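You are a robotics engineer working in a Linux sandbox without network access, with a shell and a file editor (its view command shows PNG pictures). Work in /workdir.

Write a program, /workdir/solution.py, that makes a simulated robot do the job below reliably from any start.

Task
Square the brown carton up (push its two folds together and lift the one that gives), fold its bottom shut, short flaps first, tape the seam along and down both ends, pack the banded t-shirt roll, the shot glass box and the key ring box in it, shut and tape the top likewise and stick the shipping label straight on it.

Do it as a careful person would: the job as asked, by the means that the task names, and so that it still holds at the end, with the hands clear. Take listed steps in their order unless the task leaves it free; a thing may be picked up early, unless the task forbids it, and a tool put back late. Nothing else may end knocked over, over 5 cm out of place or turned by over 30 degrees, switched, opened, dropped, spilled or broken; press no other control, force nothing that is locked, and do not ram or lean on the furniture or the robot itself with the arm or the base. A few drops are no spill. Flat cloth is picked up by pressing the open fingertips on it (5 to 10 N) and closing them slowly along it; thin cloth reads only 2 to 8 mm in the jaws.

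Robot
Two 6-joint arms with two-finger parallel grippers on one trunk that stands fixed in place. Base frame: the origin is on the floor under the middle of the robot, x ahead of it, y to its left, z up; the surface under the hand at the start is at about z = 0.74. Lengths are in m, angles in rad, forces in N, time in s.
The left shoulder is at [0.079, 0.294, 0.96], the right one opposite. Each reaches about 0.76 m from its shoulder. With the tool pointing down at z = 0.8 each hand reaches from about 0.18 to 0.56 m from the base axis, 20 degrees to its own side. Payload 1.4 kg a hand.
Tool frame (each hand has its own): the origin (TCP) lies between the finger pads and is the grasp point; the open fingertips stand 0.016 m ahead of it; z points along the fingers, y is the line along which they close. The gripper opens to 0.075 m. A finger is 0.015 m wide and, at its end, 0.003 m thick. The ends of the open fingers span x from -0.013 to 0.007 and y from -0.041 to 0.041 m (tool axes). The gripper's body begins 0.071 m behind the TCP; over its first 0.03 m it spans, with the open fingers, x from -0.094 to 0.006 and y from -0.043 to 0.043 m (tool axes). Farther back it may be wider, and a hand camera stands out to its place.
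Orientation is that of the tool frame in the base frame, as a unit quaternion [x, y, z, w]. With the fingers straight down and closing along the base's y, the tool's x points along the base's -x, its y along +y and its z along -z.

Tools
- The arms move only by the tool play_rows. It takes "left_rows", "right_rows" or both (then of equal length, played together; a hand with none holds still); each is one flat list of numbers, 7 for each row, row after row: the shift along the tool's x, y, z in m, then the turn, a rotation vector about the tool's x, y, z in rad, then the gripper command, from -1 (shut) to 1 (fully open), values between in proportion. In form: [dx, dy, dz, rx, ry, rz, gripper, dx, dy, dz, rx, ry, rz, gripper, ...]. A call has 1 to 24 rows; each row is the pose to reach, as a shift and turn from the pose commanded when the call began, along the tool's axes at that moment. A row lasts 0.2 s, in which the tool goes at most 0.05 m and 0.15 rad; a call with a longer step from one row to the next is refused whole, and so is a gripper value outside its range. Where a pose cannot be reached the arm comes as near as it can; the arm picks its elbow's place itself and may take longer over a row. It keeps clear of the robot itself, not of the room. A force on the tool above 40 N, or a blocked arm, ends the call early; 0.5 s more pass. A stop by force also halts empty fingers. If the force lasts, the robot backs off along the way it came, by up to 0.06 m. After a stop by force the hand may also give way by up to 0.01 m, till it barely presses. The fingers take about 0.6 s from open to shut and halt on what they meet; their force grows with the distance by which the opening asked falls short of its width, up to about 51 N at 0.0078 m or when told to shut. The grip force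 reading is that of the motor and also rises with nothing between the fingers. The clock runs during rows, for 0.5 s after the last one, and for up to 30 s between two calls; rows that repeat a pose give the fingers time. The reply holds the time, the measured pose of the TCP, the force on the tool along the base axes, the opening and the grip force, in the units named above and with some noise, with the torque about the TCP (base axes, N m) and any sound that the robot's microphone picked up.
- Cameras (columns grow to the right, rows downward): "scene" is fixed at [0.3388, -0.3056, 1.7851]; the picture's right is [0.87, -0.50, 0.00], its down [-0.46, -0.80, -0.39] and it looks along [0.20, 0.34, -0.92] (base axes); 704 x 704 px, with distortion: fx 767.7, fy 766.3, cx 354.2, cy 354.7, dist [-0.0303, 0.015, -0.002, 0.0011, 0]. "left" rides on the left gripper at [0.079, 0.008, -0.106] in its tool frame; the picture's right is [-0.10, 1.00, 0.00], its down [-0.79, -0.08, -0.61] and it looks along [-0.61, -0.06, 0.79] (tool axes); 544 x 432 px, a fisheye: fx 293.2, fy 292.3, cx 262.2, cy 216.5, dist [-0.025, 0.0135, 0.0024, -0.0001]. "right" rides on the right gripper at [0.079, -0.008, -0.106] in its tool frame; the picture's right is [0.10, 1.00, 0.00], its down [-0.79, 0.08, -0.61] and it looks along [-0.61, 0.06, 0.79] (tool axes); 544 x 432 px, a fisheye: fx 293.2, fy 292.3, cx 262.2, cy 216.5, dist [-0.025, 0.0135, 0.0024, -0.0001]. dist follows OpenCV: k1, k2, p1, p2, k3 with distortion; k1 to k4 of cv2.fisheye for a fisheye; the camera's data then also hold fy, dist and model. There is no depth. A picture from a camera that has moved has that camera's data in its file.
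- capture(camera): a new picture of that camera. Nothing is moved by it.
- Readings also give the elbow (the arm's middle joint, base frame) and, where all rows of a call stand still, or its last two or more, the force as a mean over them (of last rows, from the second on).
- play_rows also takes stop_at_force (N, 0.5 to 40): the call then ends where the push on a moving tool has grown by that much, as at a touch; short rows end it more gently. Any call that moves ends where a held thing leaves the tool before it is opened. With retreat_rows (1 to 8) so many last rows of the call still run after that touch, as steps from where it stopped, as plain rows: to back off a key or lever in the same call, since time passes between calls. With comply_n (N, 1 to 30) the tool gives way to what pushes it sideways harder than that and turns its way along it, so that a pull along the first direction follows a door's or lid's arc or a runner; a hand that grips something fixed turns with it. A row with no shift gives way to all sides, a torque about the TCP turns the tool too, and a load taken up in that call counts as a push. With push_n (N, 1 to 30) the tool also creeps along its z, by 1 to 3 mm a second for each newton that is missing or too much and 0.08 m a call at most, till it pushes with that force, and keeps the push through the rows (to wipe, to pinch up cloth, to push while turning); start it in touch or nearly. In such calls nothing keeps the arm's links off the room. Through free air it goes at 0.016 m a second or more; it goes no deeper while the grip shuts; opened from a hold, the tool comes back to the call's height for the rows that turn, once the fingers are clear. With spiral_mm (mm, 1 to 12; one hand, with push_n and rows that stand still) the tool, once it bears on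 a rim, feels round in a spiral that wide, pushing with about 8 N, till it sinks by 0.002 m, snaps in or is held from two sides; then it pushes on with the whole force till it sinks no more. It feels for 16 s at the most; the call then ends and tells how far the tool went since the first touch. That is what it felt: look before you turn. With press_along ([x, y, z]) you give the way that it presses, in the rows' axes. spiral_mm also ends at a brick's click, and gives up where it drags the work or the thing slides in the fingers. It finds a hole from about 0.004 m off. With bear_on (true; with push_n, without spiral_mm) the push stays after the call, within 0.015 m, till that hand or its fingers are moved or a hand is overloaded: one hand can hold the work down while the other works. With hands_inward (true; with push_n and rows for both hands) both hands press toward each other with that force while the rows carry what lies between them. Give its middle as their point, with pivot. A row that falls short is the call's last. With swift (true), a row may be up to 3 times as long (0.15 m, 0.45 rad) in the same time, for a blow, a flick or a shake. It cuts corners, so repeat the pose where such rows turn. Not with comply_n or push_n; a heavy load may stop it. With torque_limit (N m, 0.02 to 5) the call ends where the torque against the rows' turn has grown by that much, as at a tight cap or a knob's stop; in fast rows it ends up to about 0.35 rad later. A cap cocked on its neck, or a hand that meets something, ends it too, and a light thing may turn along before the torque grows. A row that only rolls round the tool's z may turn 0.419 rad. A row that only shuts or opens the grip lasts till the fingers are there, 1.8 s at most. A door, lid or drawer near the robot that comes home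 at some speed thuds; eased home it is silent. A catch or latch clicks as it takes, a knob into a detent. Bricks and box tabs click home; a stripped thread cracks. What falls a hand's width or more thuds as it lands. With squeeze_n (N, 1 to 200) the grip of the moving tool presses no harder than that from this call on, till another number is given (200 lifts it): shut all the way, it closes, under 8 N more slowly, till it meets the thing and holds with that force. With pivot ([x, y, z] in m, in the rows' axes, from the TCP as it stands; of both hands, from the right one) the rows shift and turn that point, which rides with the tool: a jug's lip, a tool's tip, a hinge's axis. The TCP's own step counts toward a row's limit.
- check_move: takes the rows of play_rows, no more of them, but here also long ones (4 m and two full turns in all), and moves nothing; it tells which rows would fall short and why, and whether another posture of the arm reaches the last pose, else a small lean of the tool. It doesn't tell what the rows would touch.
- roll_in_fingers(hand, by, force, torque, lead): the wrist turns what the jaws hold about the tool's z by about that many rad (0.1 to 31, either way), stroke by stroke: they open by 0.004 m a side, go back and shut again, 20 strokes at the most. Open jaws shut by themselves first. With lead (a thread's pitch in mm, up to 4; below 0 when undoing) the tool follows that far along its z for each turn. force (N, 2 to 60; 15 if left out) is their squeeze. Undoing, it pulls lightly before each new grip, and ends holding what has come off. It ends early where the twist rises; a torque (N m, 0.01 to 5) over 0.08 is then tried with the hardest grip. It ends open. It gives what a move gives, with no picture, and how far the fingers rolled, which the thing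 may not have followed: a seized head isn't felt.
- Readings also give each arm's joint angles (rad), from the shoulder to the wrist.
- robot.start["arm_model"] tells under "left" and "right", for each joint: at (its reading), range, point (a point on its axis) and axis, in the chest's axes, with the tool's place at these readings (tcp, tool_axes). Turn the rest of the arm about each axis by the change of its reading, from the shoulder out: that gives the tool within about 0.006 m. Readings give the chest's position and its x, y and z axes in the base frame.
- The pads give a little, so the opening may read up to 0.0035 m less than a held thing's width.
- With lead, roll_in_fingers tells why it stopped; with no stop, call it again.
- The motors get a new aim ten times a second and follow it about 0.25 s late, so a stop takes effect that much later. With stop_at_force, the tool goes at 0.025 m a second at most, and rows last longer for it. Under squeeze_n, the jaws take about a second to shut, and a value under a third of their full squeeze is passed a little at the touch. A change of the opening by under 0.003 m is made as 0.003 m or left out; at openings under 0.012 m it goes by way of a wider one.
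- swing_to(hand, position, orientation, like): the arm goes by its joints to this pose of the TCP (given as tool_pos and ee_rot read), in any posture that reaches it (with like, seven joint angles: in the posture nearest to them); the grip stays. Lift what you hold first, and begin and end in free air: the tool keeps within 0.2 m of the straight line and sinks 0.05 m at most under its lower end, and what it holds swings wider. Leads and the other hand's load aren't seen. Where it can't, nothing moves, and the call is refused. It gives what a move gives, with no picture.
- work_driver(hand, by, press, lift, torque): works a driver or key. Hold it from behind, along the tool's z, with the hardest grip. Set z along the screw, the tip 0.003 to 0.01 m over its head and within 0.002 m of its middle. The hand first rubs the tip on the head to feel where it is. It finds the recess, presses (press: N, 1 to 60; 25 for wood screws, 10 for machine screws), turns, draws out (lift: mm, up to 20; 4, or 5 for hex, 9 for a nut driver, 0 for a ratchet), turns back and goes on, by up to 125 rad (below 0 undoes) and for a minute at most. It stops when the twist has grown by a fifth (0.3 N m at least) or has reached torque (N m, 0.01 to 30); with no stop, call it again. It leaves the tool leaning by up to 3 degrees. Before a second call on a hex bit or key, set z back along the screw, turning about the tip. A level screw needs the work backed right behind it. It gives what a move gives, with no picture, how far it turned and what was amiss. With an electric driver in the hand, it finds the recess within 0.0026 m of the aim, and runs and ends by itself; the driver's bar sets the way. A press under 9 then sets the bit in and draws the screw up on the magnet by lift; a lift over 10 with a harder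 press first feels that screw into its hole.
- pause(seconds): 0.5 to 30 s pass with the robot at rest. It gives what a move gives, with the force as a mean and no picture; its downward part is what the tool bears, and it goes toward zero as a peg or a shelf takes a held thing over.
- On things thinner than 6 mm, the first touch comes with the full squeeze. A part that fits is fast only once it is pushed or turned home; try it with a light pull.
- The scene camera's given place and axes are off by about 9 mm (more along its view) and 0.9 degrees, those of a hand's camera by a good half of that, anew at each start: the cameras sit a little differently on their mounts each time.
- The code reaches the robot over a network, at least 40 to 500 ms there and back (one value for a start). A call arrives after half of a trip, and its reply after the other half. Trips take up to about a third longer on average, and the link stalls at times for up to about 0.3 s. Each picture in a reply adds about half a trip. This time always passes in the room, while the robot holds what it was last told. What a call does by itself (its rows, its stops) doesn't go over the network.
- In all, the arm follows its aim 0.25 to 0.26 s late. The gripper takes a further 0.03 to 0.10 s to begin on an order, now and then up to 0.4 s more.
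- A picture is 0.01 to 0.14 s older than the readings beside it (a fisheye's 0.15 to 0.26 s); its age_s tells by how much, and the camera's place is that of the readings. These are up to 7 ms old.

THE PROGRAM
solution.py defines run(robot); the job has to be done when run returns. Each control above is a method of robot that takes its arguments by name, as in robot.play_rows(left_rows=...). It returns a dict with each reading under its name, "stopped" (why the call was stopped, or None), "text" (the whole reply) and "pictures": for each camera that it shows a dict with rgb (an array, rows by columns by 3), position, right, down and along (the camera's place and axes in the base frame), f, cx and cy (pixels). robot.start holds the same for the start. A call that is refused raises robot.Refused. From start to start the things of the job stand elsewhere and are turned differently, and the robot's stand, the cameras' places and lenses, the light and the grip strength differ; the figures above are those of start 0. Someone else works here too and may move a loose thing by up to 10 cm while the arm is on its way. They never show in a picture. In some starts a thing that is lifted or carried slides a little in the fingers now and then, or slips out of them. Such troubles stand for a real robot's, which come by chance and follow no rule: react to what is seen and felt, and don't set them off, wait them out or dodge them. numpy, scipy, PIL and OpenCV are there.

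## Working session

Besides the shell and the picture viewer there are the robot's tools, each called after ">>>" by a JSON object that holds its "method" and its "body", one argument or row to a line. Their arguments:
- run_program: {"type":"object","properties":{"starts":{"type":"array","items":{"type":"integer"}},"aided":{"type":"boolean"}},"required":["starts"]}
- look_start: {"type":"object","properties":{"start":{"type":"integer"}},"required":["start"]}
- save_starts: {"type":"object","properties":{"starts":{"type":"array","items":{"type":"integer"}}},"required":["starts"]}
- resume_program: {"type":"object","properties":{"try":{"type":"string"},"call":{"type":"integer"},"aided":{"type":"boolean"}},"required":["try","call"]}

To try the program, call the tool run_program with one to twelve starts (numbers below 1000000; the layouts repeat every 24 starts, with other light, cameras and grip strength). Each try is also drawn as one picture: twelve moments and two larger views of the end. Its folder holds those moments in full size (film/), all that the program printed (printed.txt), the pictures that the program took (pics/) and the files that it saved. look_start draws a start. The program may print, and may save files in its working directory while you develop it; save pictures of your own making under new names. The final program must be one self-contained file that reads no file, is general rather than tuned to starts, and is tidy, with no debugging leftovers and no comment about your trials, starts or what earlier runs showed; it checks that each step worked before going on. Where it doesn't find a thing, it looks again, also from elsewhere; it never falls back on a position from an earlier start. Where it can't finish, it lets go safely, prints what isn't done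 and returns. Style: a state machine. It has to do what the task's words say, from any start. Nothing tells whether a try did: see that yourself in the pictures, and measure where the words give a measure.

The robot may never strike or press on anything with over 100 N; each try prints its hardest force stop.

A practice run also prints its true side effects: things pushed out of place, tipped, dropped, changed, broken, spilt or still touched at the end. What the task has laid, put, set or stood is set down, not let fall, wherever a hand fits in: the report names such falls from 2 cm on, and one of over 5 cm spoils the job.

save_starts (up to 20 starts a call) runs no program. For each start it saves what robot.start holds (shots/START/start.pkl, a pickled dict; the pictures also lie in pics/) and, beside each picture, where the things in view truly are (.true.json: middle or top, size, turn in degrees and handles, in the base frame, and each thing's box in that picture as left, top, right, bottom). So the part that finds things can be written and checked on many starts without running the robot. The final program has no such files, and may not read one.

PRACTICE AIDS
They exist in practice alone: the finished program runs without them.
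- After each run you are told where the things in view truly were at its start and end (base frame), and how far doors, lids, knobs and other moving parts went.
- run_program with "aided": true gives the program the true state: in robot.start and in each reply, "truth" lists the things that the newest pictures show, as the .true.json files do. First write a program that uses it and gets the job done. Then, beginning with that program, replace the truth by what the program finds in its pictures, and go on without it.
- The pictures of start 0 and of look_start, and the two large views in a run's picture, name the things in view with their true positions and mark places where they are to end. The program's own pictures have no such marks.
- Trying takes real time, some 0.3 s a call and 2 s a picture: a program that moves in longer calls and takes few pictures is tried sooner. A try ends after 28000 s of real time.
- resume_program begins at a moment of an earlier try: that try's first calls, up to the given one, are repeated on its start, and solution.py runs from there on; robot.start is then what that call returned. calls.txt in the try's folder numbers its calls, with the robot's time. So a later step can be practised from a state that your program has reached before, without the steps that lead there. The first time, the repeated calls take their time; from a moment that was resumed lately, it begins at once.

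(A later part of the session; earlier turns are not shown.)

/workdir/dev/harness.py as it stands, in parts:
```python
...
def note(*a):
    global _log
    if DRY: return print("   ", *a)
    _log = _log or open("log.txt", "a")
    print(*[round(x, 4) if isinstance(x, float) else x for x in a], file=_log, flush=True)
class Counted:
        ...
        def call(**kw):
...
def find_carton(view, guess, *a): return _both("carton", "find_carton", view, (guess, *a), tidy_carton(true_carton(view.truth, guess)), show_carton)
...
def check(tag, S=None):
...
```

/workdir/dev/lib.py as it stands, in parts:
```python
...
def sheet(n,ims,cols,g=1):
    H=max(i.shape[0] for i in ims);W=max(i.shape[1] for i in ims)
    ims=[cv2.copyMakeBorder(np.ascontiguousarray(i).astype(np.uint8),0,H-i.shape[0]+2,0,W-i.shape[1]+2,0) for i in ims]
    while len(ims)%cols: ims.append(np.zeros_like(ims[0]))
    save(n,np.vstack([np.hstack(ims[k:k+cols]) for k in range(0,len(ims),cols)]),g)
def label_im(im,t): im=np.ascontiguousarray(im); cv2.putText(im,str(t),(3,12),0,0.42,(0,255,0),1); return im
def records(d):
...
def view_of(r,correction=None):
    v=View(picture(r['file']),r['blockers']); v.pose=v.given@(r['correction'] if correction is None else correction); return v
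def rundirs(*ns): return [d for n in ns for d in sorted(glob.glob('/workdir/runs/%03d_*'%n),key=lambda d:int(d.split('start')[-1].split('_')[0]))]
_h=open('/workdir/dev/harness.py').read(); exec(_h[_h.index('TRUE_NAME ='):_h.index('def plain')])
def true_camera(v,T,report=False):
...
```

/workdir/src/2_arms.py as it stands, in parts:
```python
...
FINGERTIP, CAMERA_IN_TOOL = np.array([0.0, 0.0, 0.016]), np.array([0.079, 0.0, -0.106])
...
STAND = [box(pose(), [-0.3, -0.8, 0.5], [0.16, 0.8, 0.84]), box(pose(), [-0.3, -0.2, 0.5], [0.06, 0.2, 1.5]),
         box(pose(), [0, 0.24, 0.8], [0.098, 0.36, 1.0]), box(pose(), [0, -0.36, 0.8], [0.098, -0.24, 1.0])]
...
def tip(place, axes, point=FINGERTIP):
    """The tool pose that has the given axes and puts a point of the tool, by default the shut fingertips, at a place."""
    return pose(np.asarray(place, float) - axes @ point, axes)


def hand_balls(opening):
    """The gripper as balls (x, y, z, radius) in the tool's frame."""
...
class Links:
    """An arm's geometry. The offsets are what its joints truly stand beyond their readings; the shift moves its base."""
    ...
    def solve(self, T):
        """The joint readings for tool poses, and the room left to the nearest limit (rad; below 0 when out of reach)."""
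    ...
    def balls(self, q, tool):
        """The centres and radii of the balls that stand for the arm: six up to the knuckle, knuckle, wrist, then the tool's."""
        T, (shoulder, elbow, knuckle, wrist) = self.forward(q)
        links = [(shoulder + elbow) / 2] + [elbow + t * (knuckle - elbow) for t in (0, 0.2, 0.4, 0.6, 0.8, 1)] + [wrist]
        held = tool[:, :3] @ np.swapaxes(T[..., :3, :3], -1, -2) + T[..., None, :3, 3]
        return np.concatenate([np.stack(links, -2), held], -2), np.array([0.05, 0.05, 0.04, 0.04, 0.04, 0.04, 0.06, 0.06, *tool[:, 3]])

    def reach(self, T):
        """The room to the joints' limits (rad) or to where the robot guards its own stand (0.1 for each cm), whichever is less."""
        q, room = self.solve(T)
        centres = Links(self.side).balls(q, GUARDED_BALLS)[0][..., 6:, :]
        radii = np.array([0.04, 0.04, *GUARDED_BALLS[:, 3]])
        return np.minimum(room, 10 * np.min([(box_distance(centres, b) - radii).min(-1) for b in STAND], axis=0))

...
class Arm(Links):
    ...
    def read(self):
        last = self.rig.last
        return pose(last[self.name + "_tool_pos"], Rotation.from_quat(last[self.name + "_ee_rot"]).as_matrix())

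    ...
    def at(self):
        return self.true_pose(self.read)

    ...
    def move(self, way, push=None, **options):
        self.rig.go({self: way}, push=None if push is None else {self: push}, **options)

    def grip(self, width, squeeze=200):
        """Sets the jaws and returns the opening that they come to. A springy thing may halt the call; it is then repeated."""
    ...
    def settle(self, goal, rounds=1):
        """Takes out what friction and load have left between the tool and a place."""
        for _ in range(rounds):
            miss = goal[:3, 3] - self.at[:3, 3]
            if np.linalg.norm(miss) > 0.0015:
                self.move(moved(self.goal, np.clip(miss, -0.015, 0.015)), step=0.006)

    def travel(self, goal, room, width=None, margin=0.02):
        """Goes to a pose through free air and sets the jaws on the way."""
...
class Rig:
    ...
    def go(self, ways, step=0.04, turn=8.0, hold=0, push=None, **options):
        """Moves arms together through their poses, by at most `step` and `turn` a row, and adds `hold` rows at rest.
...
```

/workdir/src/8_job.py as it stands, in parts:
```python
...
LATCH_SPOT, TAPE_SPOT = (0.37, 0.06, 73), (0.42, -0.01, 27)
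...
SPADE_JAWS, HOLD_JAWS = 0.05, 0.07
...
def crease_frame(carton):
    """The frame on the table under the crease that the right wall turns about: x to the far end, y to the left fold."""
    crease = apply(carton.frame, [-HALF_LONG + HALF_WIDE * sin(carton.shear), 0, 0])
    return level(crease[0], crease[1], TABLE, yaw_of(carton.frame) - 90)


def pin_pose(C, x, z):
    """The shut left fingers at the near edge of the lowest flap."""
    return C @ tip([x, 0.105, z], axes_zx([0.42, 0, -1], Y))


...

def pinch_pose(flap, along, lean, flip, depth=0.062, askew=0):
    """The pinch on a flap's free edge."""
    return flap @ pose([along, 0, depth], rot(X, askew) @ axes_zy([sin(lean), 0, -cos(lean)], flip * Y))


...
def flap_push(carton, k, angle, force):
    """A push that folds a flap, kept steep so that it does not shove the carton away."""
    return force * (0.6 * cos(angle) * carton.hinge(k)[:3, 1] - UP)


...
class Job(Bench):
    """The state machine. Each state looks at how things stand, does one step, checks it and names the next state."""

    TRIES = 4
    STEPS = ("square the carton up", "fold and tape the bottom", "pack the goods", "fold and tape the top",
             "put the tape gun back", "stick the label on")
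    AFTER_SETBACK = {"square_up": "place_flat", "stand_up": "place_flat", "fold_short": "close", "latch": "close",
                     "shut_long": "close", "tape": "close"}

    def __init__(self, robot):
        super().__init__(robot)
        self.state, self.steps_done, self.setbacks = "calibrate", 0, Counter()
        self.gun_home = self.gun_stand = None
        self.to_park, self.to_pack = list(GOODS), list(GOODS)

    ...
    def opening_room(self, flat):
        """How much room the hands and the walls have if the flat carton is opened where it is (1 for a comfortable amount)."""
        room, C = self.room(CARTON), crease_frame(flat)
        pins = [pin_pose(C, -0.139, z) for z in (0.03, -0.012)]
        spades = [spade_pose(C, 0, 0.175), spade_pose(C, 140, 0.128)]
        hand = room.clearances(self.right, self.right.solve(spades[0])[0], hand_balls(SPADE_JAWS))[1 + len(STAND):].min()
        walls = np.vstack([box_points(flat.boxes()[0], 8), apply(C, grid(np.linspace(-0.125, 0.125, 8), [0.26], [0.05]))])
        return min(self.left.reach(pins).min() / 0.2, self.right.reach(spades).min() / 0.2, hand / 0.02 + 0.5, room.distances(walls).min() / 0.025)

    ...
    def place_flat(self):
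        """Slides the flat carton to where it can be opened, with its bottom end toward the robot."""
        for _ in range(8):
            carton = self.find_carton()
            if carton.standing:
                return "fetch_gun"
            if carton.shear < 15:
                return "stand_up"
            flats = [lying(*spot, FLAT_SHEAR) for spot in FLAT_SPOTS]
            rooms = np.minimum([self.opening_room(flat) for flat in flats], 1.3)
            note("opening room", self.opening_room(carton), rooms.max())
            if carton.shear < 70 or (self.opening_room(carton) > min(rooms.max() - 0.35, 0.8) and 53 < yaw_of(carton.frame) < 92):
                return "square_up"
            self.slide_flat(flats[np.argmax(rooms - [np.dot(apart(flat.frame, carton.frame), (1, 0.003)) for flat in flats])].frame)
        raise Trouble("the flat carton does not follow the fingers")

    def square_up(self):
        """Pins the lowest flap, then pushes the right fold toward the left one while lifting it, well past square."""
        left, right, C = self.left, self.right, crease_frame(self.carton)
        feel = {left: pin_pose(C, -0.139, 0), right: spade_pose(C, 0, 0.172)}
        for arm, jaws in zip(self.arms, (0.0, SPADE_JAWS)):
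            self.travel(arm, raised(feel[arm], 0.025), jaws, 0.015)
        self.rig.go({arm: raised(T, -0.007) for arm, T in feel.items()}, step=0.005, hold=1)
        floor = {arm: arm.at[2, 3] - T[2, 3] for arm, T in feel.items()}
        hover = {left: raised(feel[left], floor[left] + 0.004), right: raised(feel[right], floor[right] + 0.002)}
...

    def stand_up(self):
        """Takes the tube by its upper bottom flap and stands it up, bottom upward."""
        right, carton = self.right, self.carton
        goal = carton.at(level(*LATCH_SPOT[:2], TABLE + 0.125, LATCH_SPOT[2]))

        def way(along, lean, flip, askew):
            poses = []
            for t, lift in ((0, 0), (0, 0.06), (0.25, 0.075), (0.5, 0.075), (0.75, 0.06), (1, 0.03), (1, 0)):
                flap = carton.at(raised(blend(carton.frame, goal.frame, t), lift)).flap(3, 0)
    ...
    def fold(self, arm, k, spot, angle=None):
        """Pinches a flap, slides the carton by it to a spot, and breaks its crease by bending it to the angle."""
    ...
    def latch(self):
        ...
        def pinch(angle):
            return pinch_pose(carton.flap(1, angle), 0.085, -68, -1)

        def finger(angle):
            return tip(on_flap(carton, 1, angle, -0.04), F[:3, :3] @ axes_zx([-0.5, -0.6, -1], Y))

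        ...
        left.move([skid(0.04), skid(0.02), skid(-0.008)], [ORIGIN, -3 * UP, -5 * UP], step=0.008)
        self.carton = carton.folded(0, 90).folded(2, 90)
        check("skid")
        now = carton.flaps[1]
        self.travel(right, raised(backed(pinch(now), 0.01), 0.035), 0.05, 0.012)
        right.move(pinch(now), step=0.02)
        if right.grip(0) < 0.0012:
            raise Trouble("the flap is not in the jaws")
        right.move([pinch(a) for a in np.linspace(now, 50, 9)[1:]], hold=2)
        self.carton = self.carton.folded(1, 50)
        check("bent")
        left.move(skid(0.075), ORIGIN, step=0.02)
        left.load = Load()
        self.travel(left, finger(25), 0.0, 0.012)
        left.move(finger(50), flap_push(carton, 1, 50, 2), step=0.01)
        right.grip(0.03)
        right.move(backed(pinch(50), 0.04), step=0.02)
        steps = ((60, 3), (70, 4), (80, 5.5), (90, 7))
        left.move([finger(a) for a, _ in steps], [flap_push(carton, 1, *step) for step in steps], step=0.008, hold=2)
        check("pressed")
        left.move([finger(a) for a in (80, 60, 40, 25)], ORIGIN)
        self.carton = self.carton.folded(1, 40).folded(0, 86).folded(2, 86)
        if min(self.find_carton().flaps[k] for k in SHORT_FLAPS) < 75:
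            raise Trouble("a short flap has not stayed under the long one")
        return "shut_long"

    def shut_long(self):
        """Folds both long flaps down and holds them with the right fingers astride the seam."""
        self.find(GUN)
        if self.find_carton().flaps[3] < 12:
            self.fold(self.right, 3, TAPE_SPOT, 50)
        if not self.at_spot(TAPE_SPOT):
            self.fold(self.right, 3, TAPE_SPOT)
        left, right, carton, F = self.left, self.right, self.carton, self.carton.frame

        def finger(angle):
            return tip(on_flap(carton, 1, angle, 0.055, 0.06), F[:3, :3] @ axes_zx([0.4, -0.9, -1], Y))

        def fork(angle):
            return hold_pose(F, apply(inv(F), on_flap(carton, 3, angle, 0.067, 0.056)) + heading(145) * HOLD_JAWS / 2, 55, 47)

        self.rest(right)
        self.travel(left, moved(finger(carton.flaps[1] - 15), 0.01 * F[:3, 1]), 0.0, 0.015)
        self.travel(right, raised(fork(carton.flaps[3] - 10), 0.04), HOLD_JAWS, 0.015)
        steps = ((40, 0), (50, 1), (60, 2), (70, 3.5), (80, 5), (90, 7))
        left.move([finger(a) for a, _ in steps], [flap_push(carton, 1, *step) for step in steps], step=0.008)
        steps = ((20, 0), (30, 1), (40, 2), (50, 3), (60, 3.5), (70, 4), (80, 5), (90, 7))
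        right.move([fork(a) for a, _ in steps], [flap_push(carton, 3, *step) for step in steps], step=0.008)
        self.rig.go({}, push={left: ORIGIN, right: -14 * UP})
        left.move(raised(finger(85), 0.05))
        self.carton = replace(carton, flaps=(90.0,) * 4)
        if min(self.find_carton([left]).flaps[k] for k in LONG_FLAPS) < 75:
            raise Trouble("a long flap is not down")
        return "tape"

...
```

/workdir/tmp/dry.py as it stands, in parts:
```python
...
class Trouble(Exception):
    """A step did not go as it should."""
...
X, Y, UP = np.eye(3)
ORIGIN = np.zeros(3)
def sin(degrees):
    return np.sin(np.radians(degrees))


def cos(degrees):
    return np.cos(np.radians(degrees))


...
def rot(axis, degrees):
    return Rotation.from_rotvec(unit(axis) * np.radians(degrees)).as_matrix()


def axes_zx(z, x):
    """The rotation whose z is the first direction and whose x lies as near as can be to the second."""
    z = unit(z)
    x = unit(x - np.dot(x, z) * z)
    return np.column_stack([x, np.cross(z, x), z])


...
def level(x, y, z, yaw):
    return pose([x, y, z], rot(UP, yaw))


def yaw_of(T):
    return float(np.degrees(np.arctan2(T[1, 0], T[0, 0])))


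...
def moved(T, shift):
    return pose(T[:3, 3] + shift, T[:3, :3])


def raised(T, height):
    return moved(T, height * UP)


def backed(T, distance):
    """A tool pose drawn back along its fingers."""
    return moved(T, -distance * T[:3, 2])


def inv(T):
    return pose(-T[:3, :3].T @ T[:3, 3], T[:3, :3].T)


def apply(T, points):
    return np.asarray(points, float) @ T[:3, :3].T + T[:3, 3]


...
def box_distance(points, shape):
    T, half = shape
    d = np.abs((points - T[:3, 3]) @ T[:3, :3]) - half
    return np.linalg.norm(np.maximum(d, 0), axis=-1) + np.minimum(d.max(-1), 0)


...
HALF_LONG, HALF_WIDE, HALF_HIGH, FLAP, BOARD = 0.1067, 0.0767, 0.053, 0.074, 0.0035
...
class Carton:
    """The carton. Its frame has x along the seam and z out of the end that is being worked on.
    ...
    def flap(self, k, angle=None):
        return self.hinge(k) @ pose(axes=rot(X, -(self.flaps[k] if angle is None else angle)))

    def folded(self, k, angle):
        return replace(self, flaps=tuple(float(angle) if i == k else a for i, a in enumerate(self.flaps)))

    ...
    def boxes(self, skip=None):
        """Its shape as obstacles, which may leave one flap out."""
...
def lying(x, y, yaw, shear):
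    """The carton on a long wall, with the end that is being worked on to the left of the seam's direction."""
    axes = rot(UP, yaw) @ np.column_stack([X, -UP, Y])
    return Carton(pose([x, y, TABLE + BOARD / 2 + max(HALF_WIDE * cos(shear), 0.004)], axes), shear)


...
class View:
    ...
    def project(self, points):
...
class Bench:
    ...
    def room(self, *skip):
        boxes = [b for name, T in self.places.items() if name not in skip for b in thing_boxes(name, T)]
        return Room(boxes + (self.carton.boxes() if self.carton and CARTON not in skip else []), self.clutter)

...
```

```bash
cd /workdir; cat > tmp/q1.py <<'E'
exec(open('/workdir/dev/lib.py').read())
L,R=Links(1.0),Links(-1.0)
def pin(C,x,z,lean,y=0.105): return C @ tip([x, y, z], axes_zx([sin(lean), 0, -cos(lean)], Y))
def spade(C, angle, radius, along):
    place = [along, -radius * cos(angle) - 0.002 * sin(angle), 0.001 + radius * sin(angle)]
    axes = axes_zx([0, 1.4, -1], -X)
    return C @ tip(place, axes, FINGERTIP - np.sign(axes[2, 1]) * SPADE_JAWS / 2 * Y)
def gap(A,B):
    a=L.balls(L.solve(A)[0],hand_balls(0)); b=R.balls(R.solve(B)[0],hand_balls(0.05))
    return (np.linalg.norm(a[0][:,None]-b[0][None],axis=-1)-a[1][:,None]-b[1]).min()
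for x in (0.41,0.44,0.47):
  for y in (0,0.06,0.12):
    for yaw in (55,70,85):
        C=crease_frame(lying(x,y,yaw,88))
        print(x,y,yaw,[round(float(L.reach([pin(C,-0.139,0.025,l),pin(C,-0.115,-0.012,l)]).min()),2) for l in (15,23,30,35,40)],
          [round(float(R.reach([spade(C,0,0.172,al),spade(C,a,0.128,al)]).min()),2) for al,a in ((-0.07,66),(-0.003,140))],
          round(gap(pin(C,-0.12,0,23),spade(C,66,0.128,-0.07)),3),[round(gap(pin(C,-0.11,0,35,y),spade(C,140,0.128,-0.003)),3) for y in (0.105,0.125)])
E
python tmp/q1.py
```

```text
0.41 0 55 [0.53, 0.48, 0.36, 0.26, 0.15] [-0.37, -0.2] 0.082 [np.float64(0.046), np.float64(0.055)]
0.41 0 70 [0.43, 0.24, 0.08, -0.04, -0.15] [-0.27, 0.36] 0.082 [np.float64(0.046), np.float64(0.055)]
0.41 0 85 [0.28, 0.1, -0.07, -0.18, -0.3] [0.38, 0.59] 0.082 [np.float64(0.046), np.float64(0.055)]
0.41 0.06 55 [0.35, 0.34, 0.23, 0.15, 0.08] [-0.37, -0.2] 0.082 [np.float64(0.046), np.float64(0.055)]
0.41 0.06 70 [0.43, 0.24, 0.08, -0.04, -0.15] [-0.27, 0.36] 0.082 [np.float64(0.046), np.float64(0.055)]
0.41 0.06 85 [0.28, 0.1, -0.07, -0.18, -0.3] [0.38, 0.6] 0.082 [np.float64(0.046), np.float64(0.055)]
0.41 0.12 55 [0.11, 0.08, 0.06, 0.05, 0.04] [-0.37, -0.2] 0.082 [np.float64(0.046), np.float64(0.055)]
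0.41 0.12 70 [0.36, 0.21, 0.08, -0.04, -0.15] [-0.27, 0.36] 0.082 [np.float64(0.046), np.float64(0.055)]
0.41 0.12 85 [0.28, 0.1, -0.07, -0.18, -0.3] [0.38, 0.65] 0.082 [np.float64(0.046), np.float64(0.055)]
0.44 0 55 [0.48, 0.48, 0.46, 0.37, 0.3] [-0.37, 0.1] 0.082 [np.float64(0.046), np.float64(0.055)]
0.44 0 70 [0.69, 0.5, 0.34, 0.22, 0.11] [0.03, 0.63] 0.082 [np.float64(0.046), np.float64(0.055)]
0.44 0 85 [0.53, 0.34, 0.17, 0.04, -0.08] [0.59, 0.59] 0.082 [np.float64(0.046), np.float64(0.055)]
0.44 0.06 55 [0.3, 0.29, 0.28, 0.26, 0.19] [-0.37, 0.1] 0.082 [np.float64(0.046), np.float64(0.055)]
0.44 0.06 70 [0.59, 0.44, 0.32, 0.22, 0.11] [0.03, 0.66] 0.082 [np.float64(0.046), np.float64(0.055)]
0.44 0.06 85 [0.53, 0.34, 0.17, 0.04, -0.08] [0.61, 0.6] 0.082 [np.float64(0.046), np.float64(0.055)]
0.44 0.12 55 [0.08, 0.06, 0.04, 0.04, 0.03] [-0.37, 0.1] 0.082 [np.float64(0.046), np.float64(0.055)]
0.44 0.12 70 [0.47, 0.32, 0.2, 0.11, 0.04] [0.03, 0.66] 0.082 [np.float64(0.046), np.float64(0.055)]
0.44 0.12 85 [0.5, 0.34, 0.17, 0.04, -0.08] [0.67, 0.53] 0.082 [np.float64(0.046), np.float64(0.055)]
0.47 0 55 [0.43, 0.43, 0.42, 0.43, 0.4] [-0.15, 0.4] 0.082 [np.float64(0.046), np.float64(0.055)]
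0.47 0 70 [0.81, 0.71, 0.58, 0.5, 0.39] [0.33, 0.63] 0.082 [np.float64(0.046), np.float64(0.055)]
0.47 0 85 [0.8, 0.6, 0.43, 0.31, 0.19] [0.59, 0.59] 0.082 [np.float64(0.046), np.float64(0.055)]
0.47 0.06 55 [0.26, 0.25, 0.25, 0.25, 0.25] [-0.15, 0.4] 0.082 [np.float64(0.046), np.float64(0.055)]
0.47 0.06 70 [0.66, 0.54, 0.42, 0.34, 0.27] [0.33, 0.71] 0.082 [np.float64(0.046), np.float64(0.055)]
0.47 0.06 85 [0.76, 0.6, 0.43, 0.31, 0.19] [0.6, 0.6] 0.082 [np.float64(0.046), np.float64(0.055)]
0.47 0.12 55 [0.06, 0.04, 0.03, 0.03, 0.03] [-0.15, 0.4] 0.082 [np.float64(0.046), np.float64(0.055)]
0.47 0.12 70 [0.48, 0.43, 0.31, 0.23, 0.15] [0.33, 0.54] 0.082 [np.float64(0.046), np.float64(0.055)]
0.47 0.12 85 [0.6, 0.47, 0.36, 0.28, 0.19] [0.66, 0.24] 0.082 [np.float64(0.046), np.float64(0.055)]
```

```bash
cd /workdir; python - <<'E'
p='src/8_job.py'; s=open(p).read()
a=s.index('def pin_pose'); b=s.index('def pinch_pose')
s=s[:a]+'''def pin_pose(C, x, z, lean=22):
    """The shut left fingers at the near edge of the lowest flap."""
    return C @ tip([x, 0.11, z], axes_zx([sin(lean), 0, -cos(lean)], Y))


def spade_pose(C, along, angle, radius=None):
    """The right hand's lower finger under the right wall, when that has risen by the angle."""
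    radius = radius or max(0.136 - 0.0004 * angle, 0.128)
    place = [along, -radius * cos(angle) - 0.002 * sin(angle), 0.001 + radius * sin(angle)]
    axes = rot(UP, max(-15 - yaw_of(C), 0) * cos(angle / 2) ** 2) @ axes_zx([0, 1.4, -1], -X)
    return C @ tip(place, axes, FINGERTIP - np.sign(axes[2, 1]) * SPADE_JAWS / 2 * Y)


'''+s[b:]
a=s.index('        pins = [pin_pose(C, -0.139, z)'); b=s.index('        hand = room.clear')
s=s[:a]+'''        pins = [pin_pose(C, -0.139, 0.025, 33), pin_pose(C, -0.12, -0.012)]
        spades = [spade_pose(C, -0.07, 0, 0.172), spade_pose(C, 0, 0, 0.175), spade_pose(C, 0, 140)]
'''+s[b:]
s=s.replace("self.right.solve(spades[0])[0], hand_balls(SPADE_JAWS))[1 + len(STAND):].min()","self.right.solve(spades[:2])[0], hand_balls(SPADE_JAWS))[:, 1 + len(STAND):].min()")
s=s.replace('''            if carton.shear < 15:
                return "stand_up"
''','''            if carton.shear < 78:
                return "square_up" if carton.shear > 15 else "stand_up"
''')
s=s.replace('''            if carton.shear < 70 or (self.opening_room(carton) > min(rooms.max() - 0.35, 0.8) and 53 < yaw_of(carton.frame) < 92):
                return "square_up"''','''            if self.opening_room(carton) > min(rooms.max() - 0.35, 0.8) and 53 < yaw_of(carton.frame) < 92:
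                return "prise"''')
a=s.index('    def square_up(self):'); b=s.index('    def stand_up(self):')
s=s[:a]+'''    def prise(self):
        """Pins the lowest flap by the ledge that juts out, then pushes the right fold toward the left one and lifts it."""
        left, right, C = self.left, self.right, crease_frame(self.carton)
        feel = {left: pin_pose(C, -0.139, 0), right: spade_pose(C, -0.07, 0, 0.172)}
        for arm, jaws in zip(self.arms, (0.0, SPADE_JAWS)):
            self.travel(arm, raised(feel[arm], 0.025), jaws, 0.015)
        self.rig.go({arm: raised(T, -0.007) for arm, T in feel.items()}, step=0.005, hold=1)
        floor = {arm: arm.at[2, 3] - T[2, 3] for arm, T in feel.items()}
        hover = {left: raised(feel[left], floor[left] + 0.004), right: raised(feel[right], floor[right] + 0.002)}
        self.rig.go(hover, step=0.005)
        for arm, T in hover.items():
            arm.settle(T, 2)
        left.move(moved(left.goal, 0.018 * C[:3, 0]), step=0.003)
        note("slid", left.at[2, 3] - feel[left][2, 3] - floor[left])
        ledge = moved(left.goal, 0.003 * C[:3, 0] - 0.005 * UP)
        left.move([ledge, ledge], [ORIGIN, 3 * C[:3, 0] - 12 * UP], step=0.003, hold=1)
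        note("ledge", left.at[2, 3] - feel[left][2, 3] - floor[left], list(floor.values()), apply(inv(C) @ left.at, FINGERTIP))

        def spade(angle):
            return raised(spade_pose(C, -0.07, angle), (floor[right] + 0.001) * cos(angle))

        right.move(spade(0), step=0.004)
        right.move([spade(a) for a in range(2, 25, 2)])
        note("lag", right.at[:3, 3] - right.goal[:3, 3])
        check("lifted")
        right.move([spade(a) for a in range(27, 73, 3)], hold=2)
        check("up")
        right.move([spade(a) for a in range(65, 9, -5)] + [spade_pose(C, -0.07, 10, 0.19)])
        self.unpin()
        self.carton = lying(*apply(C, [0, HALF_LONG - HALF_WIDE * sin(65), 0])[:2], yaw_of(C) + 90, 65.0)
        if self.find_carton().shear > 78:
            raise Trouble("the carton has not opened")
        return "square_up"

    def unpin(self):
        self.left.move([self.left.at, raised(backed(self.left.at, 0.03), 0.005)], ORIGIN, step=0.01)

    def square_up(self):
        """Pins the lowest flap further in and takes the walls well past square, from where they spring back to it."""
        left, right, C = self.left, self.right, crease_frame(self.carton)
        risen = int(min(90 - self.carton.shear, 60)) - 8
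        self.travel(left, pin_pose(C, -0.139, 0.025, 33), 0.0, 0.015)
        self.travel(right, spade_pose(C, 0, risen, 0.185), SPADE_JAWS, 0.015)
        pin = pin_pose(C, -0.111, 0, 33)
        left.move([pin_pose(C, -0.135, 0.013, 33), raised(pin, 0.013), pin, pin], [ORIGIN] * 3 + [-15 * UP], step=0.005, hold=1)
        right.move(spade_pose(C, 0, risen), step=0.01)
        right.move([spade_pose(C, 0, a) for a in np.linspace(risen, 140, 30)], hold=4)
        check("over")
        right.move([spade_pose(C, 0, a) for a in range(135, 54, -10)] + [spade_pose(C, 0, 45, 0.16)])
        self.unpin()
        self.carton = lying(*apply(C, [0, HALF_LONG, 0])[:2], yaw_of(C) + 90, 4.0)
        if abs(self.find_carton().shear) > 15:
            raise Trouble("the carton has not stayed square")
        return "stand_up"

'''+s[b:]
s=s.replace('AFTER_SETBACK = {"square_up": "place_flat",','AFTER_SETBACK = {"prise": "place_flat", "square_up": "place_flat",')
open(p,'w').write(s)
p='dev/harness.py'; s=open(p).read()
s+='''
def at_state(name):
    global restore
    r = restore
    def restore(job, d): r(job, d); job.state = name
'''
open(p,'w').write(s)
E
dev/build 71:102 MAX_TROUBLES=0 "_=at_state('prise')"
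```

```text
resume 071_start14 call 102 ck_0102_square_up.pkl
```

>>> {"method": "resume_program", "body": {
  "try": "071_start14",
  "call": 102,
  "aided": true
}}

```text
start 14: the program ran to its end; ended at 523 s after 129 calls; force stops 0; side effects: carton left bottom is still touched; carton back bottom is still touched; carton front bottom is still touched; picture: runs/076_start14/film.png
truly, at the start (base frame, m): banded t-shirt roll middle [0.453, 0.375, 0.76], turned 15.0 degrees; brown carton inside top [0.418, 0.173, 0.818], turned -88.0 degrees; shot glass box middle [0.525, -0.192, 0.762], turned -73.0 degrees; key ring box middle [0.381, -0.274, 0.753], turned 40.0 degrees; shipping label middle [0.641, -0.197, 0.815], turned -86.0 degrees; brown carton left bottom flap middle [0.377, 0.202, 0.748], turned to 0.0 degrees (shut 90.0, open 0.0); brown carton front bottom flap middle [0.374, 0.172, 0.742], turned to 0.0 degrees (shut 90.0, open 0.0); brown carton left wall middle [0.462, 0.205, 0.748], turned to 2.0 degrees (shut 90.0, open 0.0); silicone wrap middle [0.472, -0.398, 0.772], turned -90.0 degrees; silicone wrap middle [0.472, -0.315, 0.772], turned -90.0 degrees; brown carton back bottom flap middle [0.38, 0.022, 0.751], turned to 0.0 degrees (shut 90.0, open 0.0); brown carton left top flap middle [0.547, 0.208, 0.748], turned to 0.0 degrees (shut 90.0, open 0.0); brown carton front top flap middle [0.552, 0.178, 0.742], turned to 0.0 degrees (shut 90.0, open 0.0); brown carton right bottom flap middle [0.385, -0.008, 0.744], turned to -0.0 degrees (shut 90.0, open 0.0); brown carton back wall middle [0.468, 0.025, 0.751], turned to 178.0 degrees (shut 90.0, open 0.0); silicone wrap middle [0.555, -0.398, 0.772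], turned -90.0 degrees
truly, at the end (base frame, m): brown carton middle [0.376, 0.011, 0.866], turned -139.0 degrees; banded t-shirt roll middle [0.307, 0.339, 0.76], turned 0.0 degrees; brown carton inside top [0.427, -0.046, 0.911], turned -139.0 degrees; shot glass box middle [0.263, -0.32, 0.762], turned 150.0 degrees; key ring box middle [0.345, -0.398, 0.753], turned 45.0 degrees; shipping label middle [0.641, -0.197, 0.815], turned -86.0 degrees; brown carton left bottom flap middle [0.477, -0.002, 0.913], turned to 90.6 degrees (shut 90.0, open 0.0); brown carton front bottom flap middle [0.381, 0.005, 0.954], turned to 12.0 degrees (shut 90.0, open 0.0); brown carton back bottom flap middle [0.473, -0.104, 0.955], turned to 4.5 degrees (shut 90.0, open 0.0); brown carton back wall middle [0.475, -0.106, 0.866], turned to 91.3 degrees (shut 90.0, open 0.0); brown carton right bottom flap middle [0.373, -0.095, 0.925], turned to 71.6 degrees (shut 90.0, open 0.0); brown carton right wall middle [0.345, -0.118, 0.866], turned to 88.7 degrees (shut 90.0, open 0.0); brown carton front top flap middle [0.376, 0.011, 0.778], turned to 0.6 degrees (shut 90.0, open 0.0); brown carton back top flap middle [0.474, -0.105, 0.778], turned to 1.9 degrees (shut 90.0, open 0.0); brown carton right top flap middle [0.345, -0.118, 0.781], turned to 0.0 degrees (shut 90.0, open 0.0); label feeder middle [0.667, -0.195, 0.777], turned -86.0 degrees
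truly, parts that move: brown carton left bottom flap turns from 90 (shut) to 0 (open) degrees: 0 at the start, -0.8 to 97.8 on the way, 90.6 at the end; brown carton front bottom flap turns from 90 (shut) to 0 (open) degrees: 0 at the start, -4.4 to 47.8 on the way, 12 at the end; brown carton left wall turns from 90 (shut) to 0 (open) degrees: 2 at the start, 2 to 135 on the way, 88.7 at the end; brown carton back bottom flap turns from 90 (shut) to 0 (open) degrees: 0 at the start, -7.3 to 14.2 on the way, 4.5 at the end; brown carton left top flap turns from 90 (shut) to 0 (open) degrees: 0 at the start, 0 to 0 on the way, 0 at the end; brown carton front top flap turns from 90 (shut) to 0 (open) degrees: 0 at the start, -0.8 to 1.4 on the way, 0.6 at the end; brown carton right bottom flap turns from 90 (shut) to 0 (open) degrees: -0 at the start, -0.5 to 90.6 on the way, 71.6 at the end; brown carton back wall turns from 90 (shut) to 0 (open) degrees: 178 at the start, 45 to 178 on the way, 91.3 at the end
```

```bash
cd /workdir; R=$(dev/last); cat $R/log.txt | cut -c1-200
```

```text
== prise #102 t=223
slid 0.0043
ledge 0.0023 [np.float64(-0.000815639461838602), np.float64(-0.0004047837652009223)] [-0.12   0.108  0.001]
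lag [-0.007 -0.013 -0.019]
  check lifted #112 c [0.469 0.078 0.764] yaw 65.8 up -0.00 shear 74 flaps [ 0. -0. -0.  0.] 
  check up #114 c [0.485 0.101 0.791] yaw 68.5 up -0.05 shear 55 flaps [-1.  3. -0.  2.] 
  #118 scene find_carton true: c [0.482 0.089 0.759] yaw 68.6 up 0.00 shear 77 flaps [0. 0. 0. 0.]
== square_up #118 t=264
  check over #125 c [0.536 0.204 0.797] yaw 68.1 up 0.00 shear -45 flaps [-0. -0.  0.  1.] 
  #128 scene find_carton true: c [0.513 0.147 0.818] yaw 68.0 up 0.00 shear 7 flaps [0. 0. 0. 0.]
== stand_up #128 t=293
stand (np.float64(0.0), 40, 1, 10)
  #139 scene find_carton true: c [0.367 0.065 0.866] yaw 72.6 up 1.00 shear 9 flaps [-0.  0.  0. -2.]
== fetch_gun #139 t=325
  #140 scene find_thing tape gun [0.629 0.329 0.769] yaw 5.3 (0.4s)
  #142 left still_there tape gun 0.48 [-28.3   1.3   0.5]
  #143 scene still_there tape gun 0.95 [0.2 0.  0. ]
== close #151 t=349
  #152 scene find_carton true: c [0.367 0.065 0.866] yaw 72.7 up 1.00 shear 9 flaps [-0.  0.  0. -2.]
  #153 scene find_carton true: c [0.367 0.065 0.866] yaw 72.7 up 1.00 shear 9 flaps [-0.  0.  0. -2.]
== fold_short #153 t=349
fold left 0 (np.float64(0.0), -20, -1)
  #162 scene find_carton true: c [0.364 0.064 0.866] yaw 70.4 up 1.00 shear 7 flaps [23. -2.  0. -2.]
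fold left 2 (np.float64(-0.03), 20, 1)
  #171 scene find_carton true: c [0.365 0.064 0.866] yaw 69.4 up 1.00 shear 6 flaps [23. -2. 22. -2.]
  check swept #175 c [0.368 0.065 0.866] yaw 69.0 up 1.00 shear 3 flaps [95. -2. 91. -2.] 
  #178 scene find_carton true: c [0.367 0.065 0.866] yaw 69.3 up 1.00 shear 3 flaps [50. -2. 48. -2.]
  #179 scene find_carton true: c [0.367 0.065 0.866] yaw 69.3 up 1.00 shear 3 flaps [50. -2. 48. -2.]
== latch #179 t=410
  check skid #182 c [0.367 0.066 0.866] yaw 68.4 up 1.00 shear 3 flaps [97. -2. 90. -1.] 
  check bent #187 c [0.37  0.066 0.866] yaw 69.0 up 1.00 shear 3 flaps [98. 48. 90. -1.] 
  check pressed #194 c [0.411 0.041 0.866] yaw 63.2 up 1.00 shear 3 flaps [88. 24. 78. -1.] 
  #198 scene find_carton true: c [0.41  0.04  0.866] yaw 63.1 up 1.00 shear 3 flaps [88. 24. 77. -2.]
  #199 scene find_carton true: c [0.41  0.04  0.866] yaw 63.1 up 1.00 shear 3 flaps [88. 24. 77. -2.]
== shut_long #199 t=453
  #200 scene find_thing tape gun [0.547 0.27  0.769] yaw 77.5 (0.5s)
  #201 scene find_carton true: c [0.41  0.04  0.866] yaw 63.1 up 1.00 shear 3 flaps [88. 24. 77. -2.]
fold right 3 (np.float64(0.0), 30, 1)
  #212 scene find_carton true: c [0.417 0.022 0.866] yaw 30.2 up 1.00 shear 0 flaps [78. 14. 78.  0.]
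fold right 3 (np.float64(0.0), 20, 1)
  #221 scene find_carton true: c [ 0.419 -0.009  0.866] yaw 27.1 up 1.00 shear 0 flaps [78. 14. 78.  0.]
  #229 scene find_carton true: c [ 0.426 -0.048  0.866] yaw 41.4 up 1.00 shear 1 flaps [91. 12. 72.  4.]
  #230 scene find_carton true: c [ 0.426 -0.048  0.866] yaw 41.4 up 1.00 shear 1 flaps [91. 12. 72.  4.]
** TROUBLE shut_long #230 a long flap is not down ['shut_long:1584']
  check trouble #231 c [ 0.426 -0.047  0.866] yaw 41.3 up 1.00 shear 1 flaps [91. 12. 72.  4.] 
== END shut_long #231 t=521
```

```bash
cd /workdir; cat > tmp/q2.py <<'E'
exec(open('/workdir/dev/lib.py').read())
L,R=Links(1.0),Links(-1.0)
def gap(A,B,j=0.004):
    a=L.balls(L.solve(A)[0],hand_balls(0)); b=R.balls(R.solve(B)[0],hand_balls(j))
    return (np.linalg.norm(a[0][:,None]-b[0][None],axis=-1)-a[1][:,None]-b[1]).min()
for z in (0.866,0.793):
  c=Carton(level(0.37,0.06,z,73),0,(90,0,90,0)); F=c.frame
  skid=F @ tip([-0.058, -0.028, 0.047], axes_zx([-cos(47), 0, -sin(47)], UP), FINGERTIP - 0.013 * X)
  for lean in (-80,-68,-55,-45):
    P=[pinch_pose(c.flap(1,a),0.085,lean,-1) for a in (0,25,50,65,80,88)]
    hb=hand_balls(0.004)
    print(z,lean,R.reach(P).round(2),np.round([gap(skid,p) for p in P],3),np.round([(box_distance(apply(p,hb[:,:3]),c.boxes()[0])-hb[:,3]).min() for p in P],3), R.solve(P[-2])[0])
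E
python tmp/q2.py; cat > dev/pic <<'E'
#!/usr/bin/env python3
# pic run cols scale call... -> tmp/a.png ; scene pictures are cropped to the work area
import sys
exec(open('/workdir/dev/lib.py').read())
run=sys.argv[1]; d=[x for x in glob.glob('/workdir/runs/%03d_*'%int(run.split(':')[0])) if ':' not in run or x.endswith('start'+run.split(':')[1])][0]
R={r['n']:r for r in records(d) if r['kind']=='view'}; ims=[]; sc=float(sys.argv[3])
for n in sys.argv[4:]:
    r=R[int(n)]; v=view_of(r); im=v.rgb
    if r['camera']=='scene':
        c=r['carton']; u=v.project(c[1][:3,3] if c else [0.42,0.03,0.8]).astype(int); h=int(globals().get('H',150))
        im=im[max(u[1]-h,0):u[1]+h,max(u[0]-h,0):u[0]+h]
    else: im=cv2.resize(im[::-1,::-1],None,fx=0.6,fy=0.6,interpolation=cv2.INTER_AREA)
    ims.append(label_im(cv2.resize(im,None,fx=sc,fy=sc,interpolation=cv2.INTER_CUBIC),n))
sheet('a',ims,int(sys.argv[2]),0.8)
E
chmod +x dev/pic; dev/pic 76 4 1.2 112 114 118 125 128 139 175 182 187 194 221 229
```

```text
0.866 -80 [ 0.34  0.43  0.5   0.36  0.11 -0.03] [0.082 0.059 0.04  0.027 0.019 0.019] [ 0.052  0.044  0.026  0.009 -0.009 -0.019] [ 0.369  0.557  2.501 -1.423  0.495  1.343]
0.866 -68 [0.54 0.65 0.45 0.33 0.25 0.13] [0.073 0.04  0.04  0.021 0.012 0.012] [ 0.051  0.043  0.025  0.01  -0.009 -0.019] [ 0.357  0.549  2.34  -1.083  0.282  1.182]
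0.866 -55 [0.77 0.75 0.41 0.24 0.08 0.02] [0.062 0.017 0.025 0.016 0.004 0.004] [ 0.049  0.042  0.024  0.01  -0.01  -0.025] [0.368 0.567 1.978 0.051 0.117 0.405]
0.866 -45 [ 0.96  0.8   0.45  0.27 -0.   -0.66] [ 0.053  0.     0.011  0.012 -0.001 -0.001] [ 0.048  0.041  0.023  0.01  -0.016 -0.035] [ 0.389  0.927  1.316  1.538  0.154 -0.769]
0.793 -80 [ 0.21  0.33  0.19  0.03 -0.16 -0.27] [0.082 0.059 0.04  0.027 0.019 0.019] [ 0.052  0.044  0.026  0.009 -0.009 -0.019] [ 0.369  0.901  2.43  -1.696  0.495  1.343]
0.793 -68 [ 0.36  0.5   0.45  0.33  0.2  -0.09] [0.073 0.04  0.04  0.021 0.012 0.012] [ 0.051  0.043  0.025  0.01  -0.009 -0.019] [ 0.357  0.846  2.298 -1.337  0.282  1.182]
0.793 -55 [0.57 0.75 0.41 0.24 0.08 0.02] [0.062 0.017 0.025 0.016 0.004 0.004] [ 0.049  0.042  0.024  0.01  -0.01  -0.025] [ 0.368  0.778  1.998 -0.179  0.117  0.405]
0.793 -45 [ 0.74  0.8   0.45  0.27  0.12 -0.55] [ 0.053  0.     0.011  0.012 -0.001 -0.001] [ 0.048  0.041  0.023  0.01  -0.016 -0.035] [ 0.389  1.082  1.337  1.362  0.154 -0.769]
```

View /workdir/tmp/a.png

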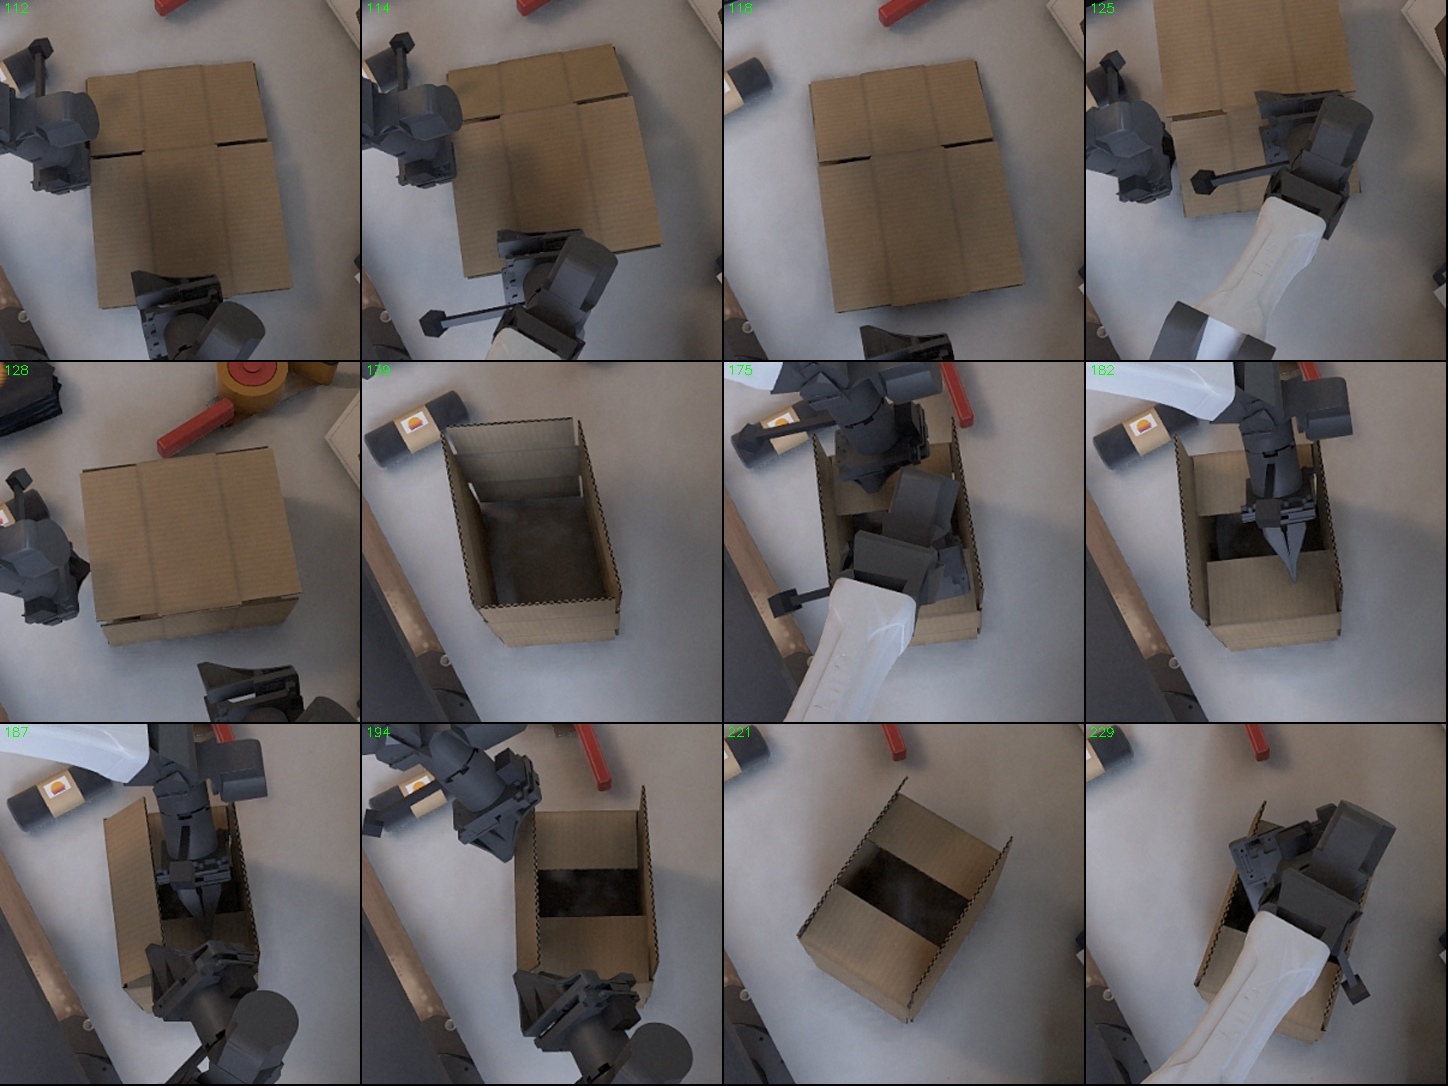

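```bash
cd /workdir; python - <<'E'
p='src/8_job.py'; s=open(p).read()
a=s.index('        note("ledge"'); b=s.index('    def unpin')
s=s[:a]+'''        note("ledge", left.at[2, 3] - feel[left][2, 3] - floor[left], list(floor.values()), apply(inv(C) @ left.at, FINGERTIP))
        if left.at[2, 3] - feel[left][2, 3] - floor[left] > 0.0048:
            raise Trouble("the fingers have missed the ledge")

        def spade(angle):
            return raised(spade_pose(C, -0.07, angle), (floor[right] + 0.001) * cos(angle))

        right.move(spade(0), step=0.004)
        right.move([spade(a) for a in range(2, 25, 2)])
        note("lag", right.at[:3, 3] - right.goal[:3, 3])
        if right.goal[2, 3] - right.at[2, 3] < 0.007:
            raise Trouble("the fold rises without the walls opening")
        right.move([spade(a) for a in range(26, 47, 2)], hold=2)
        check("up")
        right.move([spade(a) for a in range(40, 4, -5)] + [spade_pose(C, -0.07, 5, 0.19)], step=0.02)
        self.unpin()
        self.carton = lying(*apply(C, [0.005, HALF_LONG - HALF_WIDE * sin(77), 0])[:2], yaw_of(C) + 90, 77.0)
        check("prised")
        return "square_up"

'''+s[b:]
s=s.replace('''[ORIGIN] * 3 + [-15 * UP], step=0.005, hold=1)
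''','''[ORIGIN] * 3 + [-15 * UP], step=0.005, hold=1)
        note("pin", left.at[2, 3] - pin[2, 3])
''')
s=s.replace("risen = int(min(90 - self.carton.shear, 60)) - 8","risen = np.clip(82 - self.carton.shear, 3, 50)")
s=s.replace('''np.linspace(now, 50, 9)[1:]], hold=2)
        self.carton = self.carton.folded(1, 50)''','''np.linspace(now, 72, 12)[1:]], hold=2)
        self.carton = self.carton.folded(1, 70)''')
s=s.replace('''        self.travel(left, finger(25), 0.0, 0.012)
        left.move(finger(50), flap_push(carton, 1, 50, 2), step=0.01)
        right.grip(0.03)
        right.move(backed(pinch(50), 0.04), step=0.02)
        steps = ((60, 3), (70, 4), (80, 5.5), (90, 7))
        left.move([finger(a) for a, _ in steps], [flap_push(carton, 1, *step) for step in steps], step=0.008, hold=2)
''','''        self.travel(left, raised(finger(70), 0.025), 0.0, 0.012)
        left.move([finger(72)] * 2, [ORIGIN, flap_push(carton, 1, 72, 5)], step=0.008)
        check("finger")
        right.grip(0.016)
        right.move(backed(pinch(72), 0.045), step=0.02)
        left.move([finger(80), finger(90)], [flap_push(carton, 1, 80, 6), -7 * UP], step=0.008, hold=2)
''')
s=s.replace("self.fold(self.right, 3, TAPE_SPOT, 50)","self.fold(self.right, 3, TAPE_SPOT, 65)")
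s=s.replace("if self.find_carton().flaps[3] < 12:","if self.find_carton().flaps[3] < 22:")
a=s.index('        steps = ((40, 0), (50, 1)'); b=s.index('        self.rig.go({}, push={left: ORIGIN, right: -14')
s=s[:a]+'''        right.move(fork(carton.flaps[3] - 10), step=0.02)
        steps = (((38, 0), (30, 0)), ((50, 2), (40, 1.5)), ((60, 3), (46, 2.5)), ((75, 4.5), (46, 2.5)), ((90, 7), (46, 2.5)),
                 ((90, 7), (60, 3.5)), ((90, 7), (75, 4.5)), ((90, 7), (90, 7)))
        self.rig.go({left: [finger(a) for (a, _), _ in steps], right: [fork(a) for _, (a, _) in steps]}, step=0.006,
                    push={left: [flap_push(carton, 1, *step) for step, _ in steps], right: [flap_push(carton, 3, *step) for _, step in steps]})
        check("shut")
'''+s[b:]
open(p,'w').write(s)
E
dev/build 71:102 MAX_TROUBLES=0 "_=at_state('prise')"
```

```text
resume 071_start14 call 102 ck_0102_square_up.pkl
```

>>> {"method": "resume_program", "body": {
  "try": "071_start14",
  "call": 102,
  "aided": true
}}

```text
start 14: the program ran to its end; ended at 331 s after 44 calls; force stops 0; side effects: none; picture: runs/077_start14/film.png
truly, at the start (base frame, m): banded t-shirt roll middle [0.453, 0.375, 0.76], turned 15.0 degrees; brown carton inside top [0.418, 0.173, 0.818], turned -88.0 degrees; shot glass box middle [0.525, -0.192, 0.762], turned -73.0 degrees; key ring box middle [0.381, -0.274, 0.753], turned 40.0 degrees; shipping label middle [0.641, -0.197, 0.815], turned -86.0 degrees; brown carton left bottom flap middle [0.377, 0.202, 0.748], turned to 0.0 degrees (shut 90.0, open 0.0); brown carton front bottom flap middle [0.374, 0.172, 0.742], turned to 0.0 degrees (shut 90.0, open 0.0); brown carton left wall middle [0.462, 0.205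, 0.748], turned to 2.0 degrees (shut 90.0, open 0.0); silicone wrap middle [0.472, -0.398, 0.772], turned -90.0 degrees; silicone wrap middle [0.472, -0.315, 0.772], turned -90.0 degrees; brown carton back bottom flap middle [0.38, 0.022, 0.751], turned to 0.0 degrees (shut 90.0, open 0.0); brown carton left top flap middle [0.547, 0.208, 0.748], turned to 0.0 degrees (shut 90.0, open 0.0); brown carton front top flap middle [0.552, 0.178, 0.742], turned to 0.0 degrees (shut 90.0, open 0.0); brown carton right bottom flap middle [0.385, -0.008, 0.744], turned to -0.0 degrees (shut 90.0, open 0.0); brown carton back wall middle [0.468, 0.025, 0.751], turned to 178.0 degrees (shut 90.0, open 0.0); silicone wrap middle [0.555, -0.398, 0.772], turned -90.0 degrees
truly, at the end (base frame, m): brown carton middle [0.297, 0.097, 0.866], turned -107.0 degrees; banded t-shirt roll middle [0.307, 0.339, 0.76], turned 0.0 degrees; brown carton inside top [0.37, 0.074, 0.911], turned -107.0 degrees; shot glass box middle [0.263, -0.32, 0.762], turned 150.0 degrees; key ring box middle [0.345, -0.398, 0.753], turned 45.0 degrees; shipping label middle [0.641, -0.197, 0.815], turned -86.0 degrees; red tape gun middle [0.62, 0.253, 0.769], turned -2.0 degrees; brown carton right bottom flap middle [0.333, -0.039, 0.951], turned to -0.1 degrees (shut 90.0, open 0.0); brown carton left bottom flap middle [0.398, 0.165, 0.951], turned to 0.4 degrees (shut 90.0, open 0.0); silicone wrap middle [0.472, -0.315, 0.772], turned -90.0 degrees; brown carton left wall middle [0.398, 0.165, 0.866], turned to 80.7 degrees (shut 90.0, open 0.0); brown carton right wall middle [0.333, -0.039, 0.866], turned to 80.7 degrees (shut 90.0, open 0.0); silicone wrap middle [0.472, -0.398, 0.772], turned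 -90.0 degrees; brown carton left top flap middle [0.398, 0.165, 0.782], turned to 0.0 degrees (shut 90.0, open 0.0); brown carton right top flap middle [0.333, -0.039, 0.782], turned to 0.0 degrees (shut 90.0, open 0.0); silicone wrap middle [0.555, -0.315, 0.772], turned -90.0 degrees
truly, parts that move: brown carton left bottom flap turns from 90 (shut) to 0 (open) degrees: 0 at the start, 0 to 0.4 on the way, 0.4 at the end; brown carton front bottom flap turns from 90 (shut) to 0 (open) degrees: 0 at the start, -0.1 to 0.4 on the way, 0.1 at the end; brown carton left wall turns from 90 (shut) to 0 (open) degrees: 2 at the start, 2 to 135 on the way, 80.7 at the end; brown carton back bottom flap turns from 90 (shut) to 0 (open) degrees: 0 at the start, -7.4 to 1.3 on the way, -1.5 at the end; brown carton left top flap turns from 90 (shut) to 0 (open) degrees: 0 at the start, 0 to 0 on the way, 0 at the end; brown carton front top flap turns from 90 (shut) to 0 (open) degrees: 0 at the start, 0 to 1.1 on the way, 1.1 at the end; brown carton right bottom flap turns from 90 (shut) to 0 (open) degrees: -0 at the start, -0.1 to 0.6 on the way, -0.1 at the end; brown carton back wall turns from 90 (shut) to 0 (open) degrees: 178 at the start, 45 to 178 on the way, 99.3 at the end
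```

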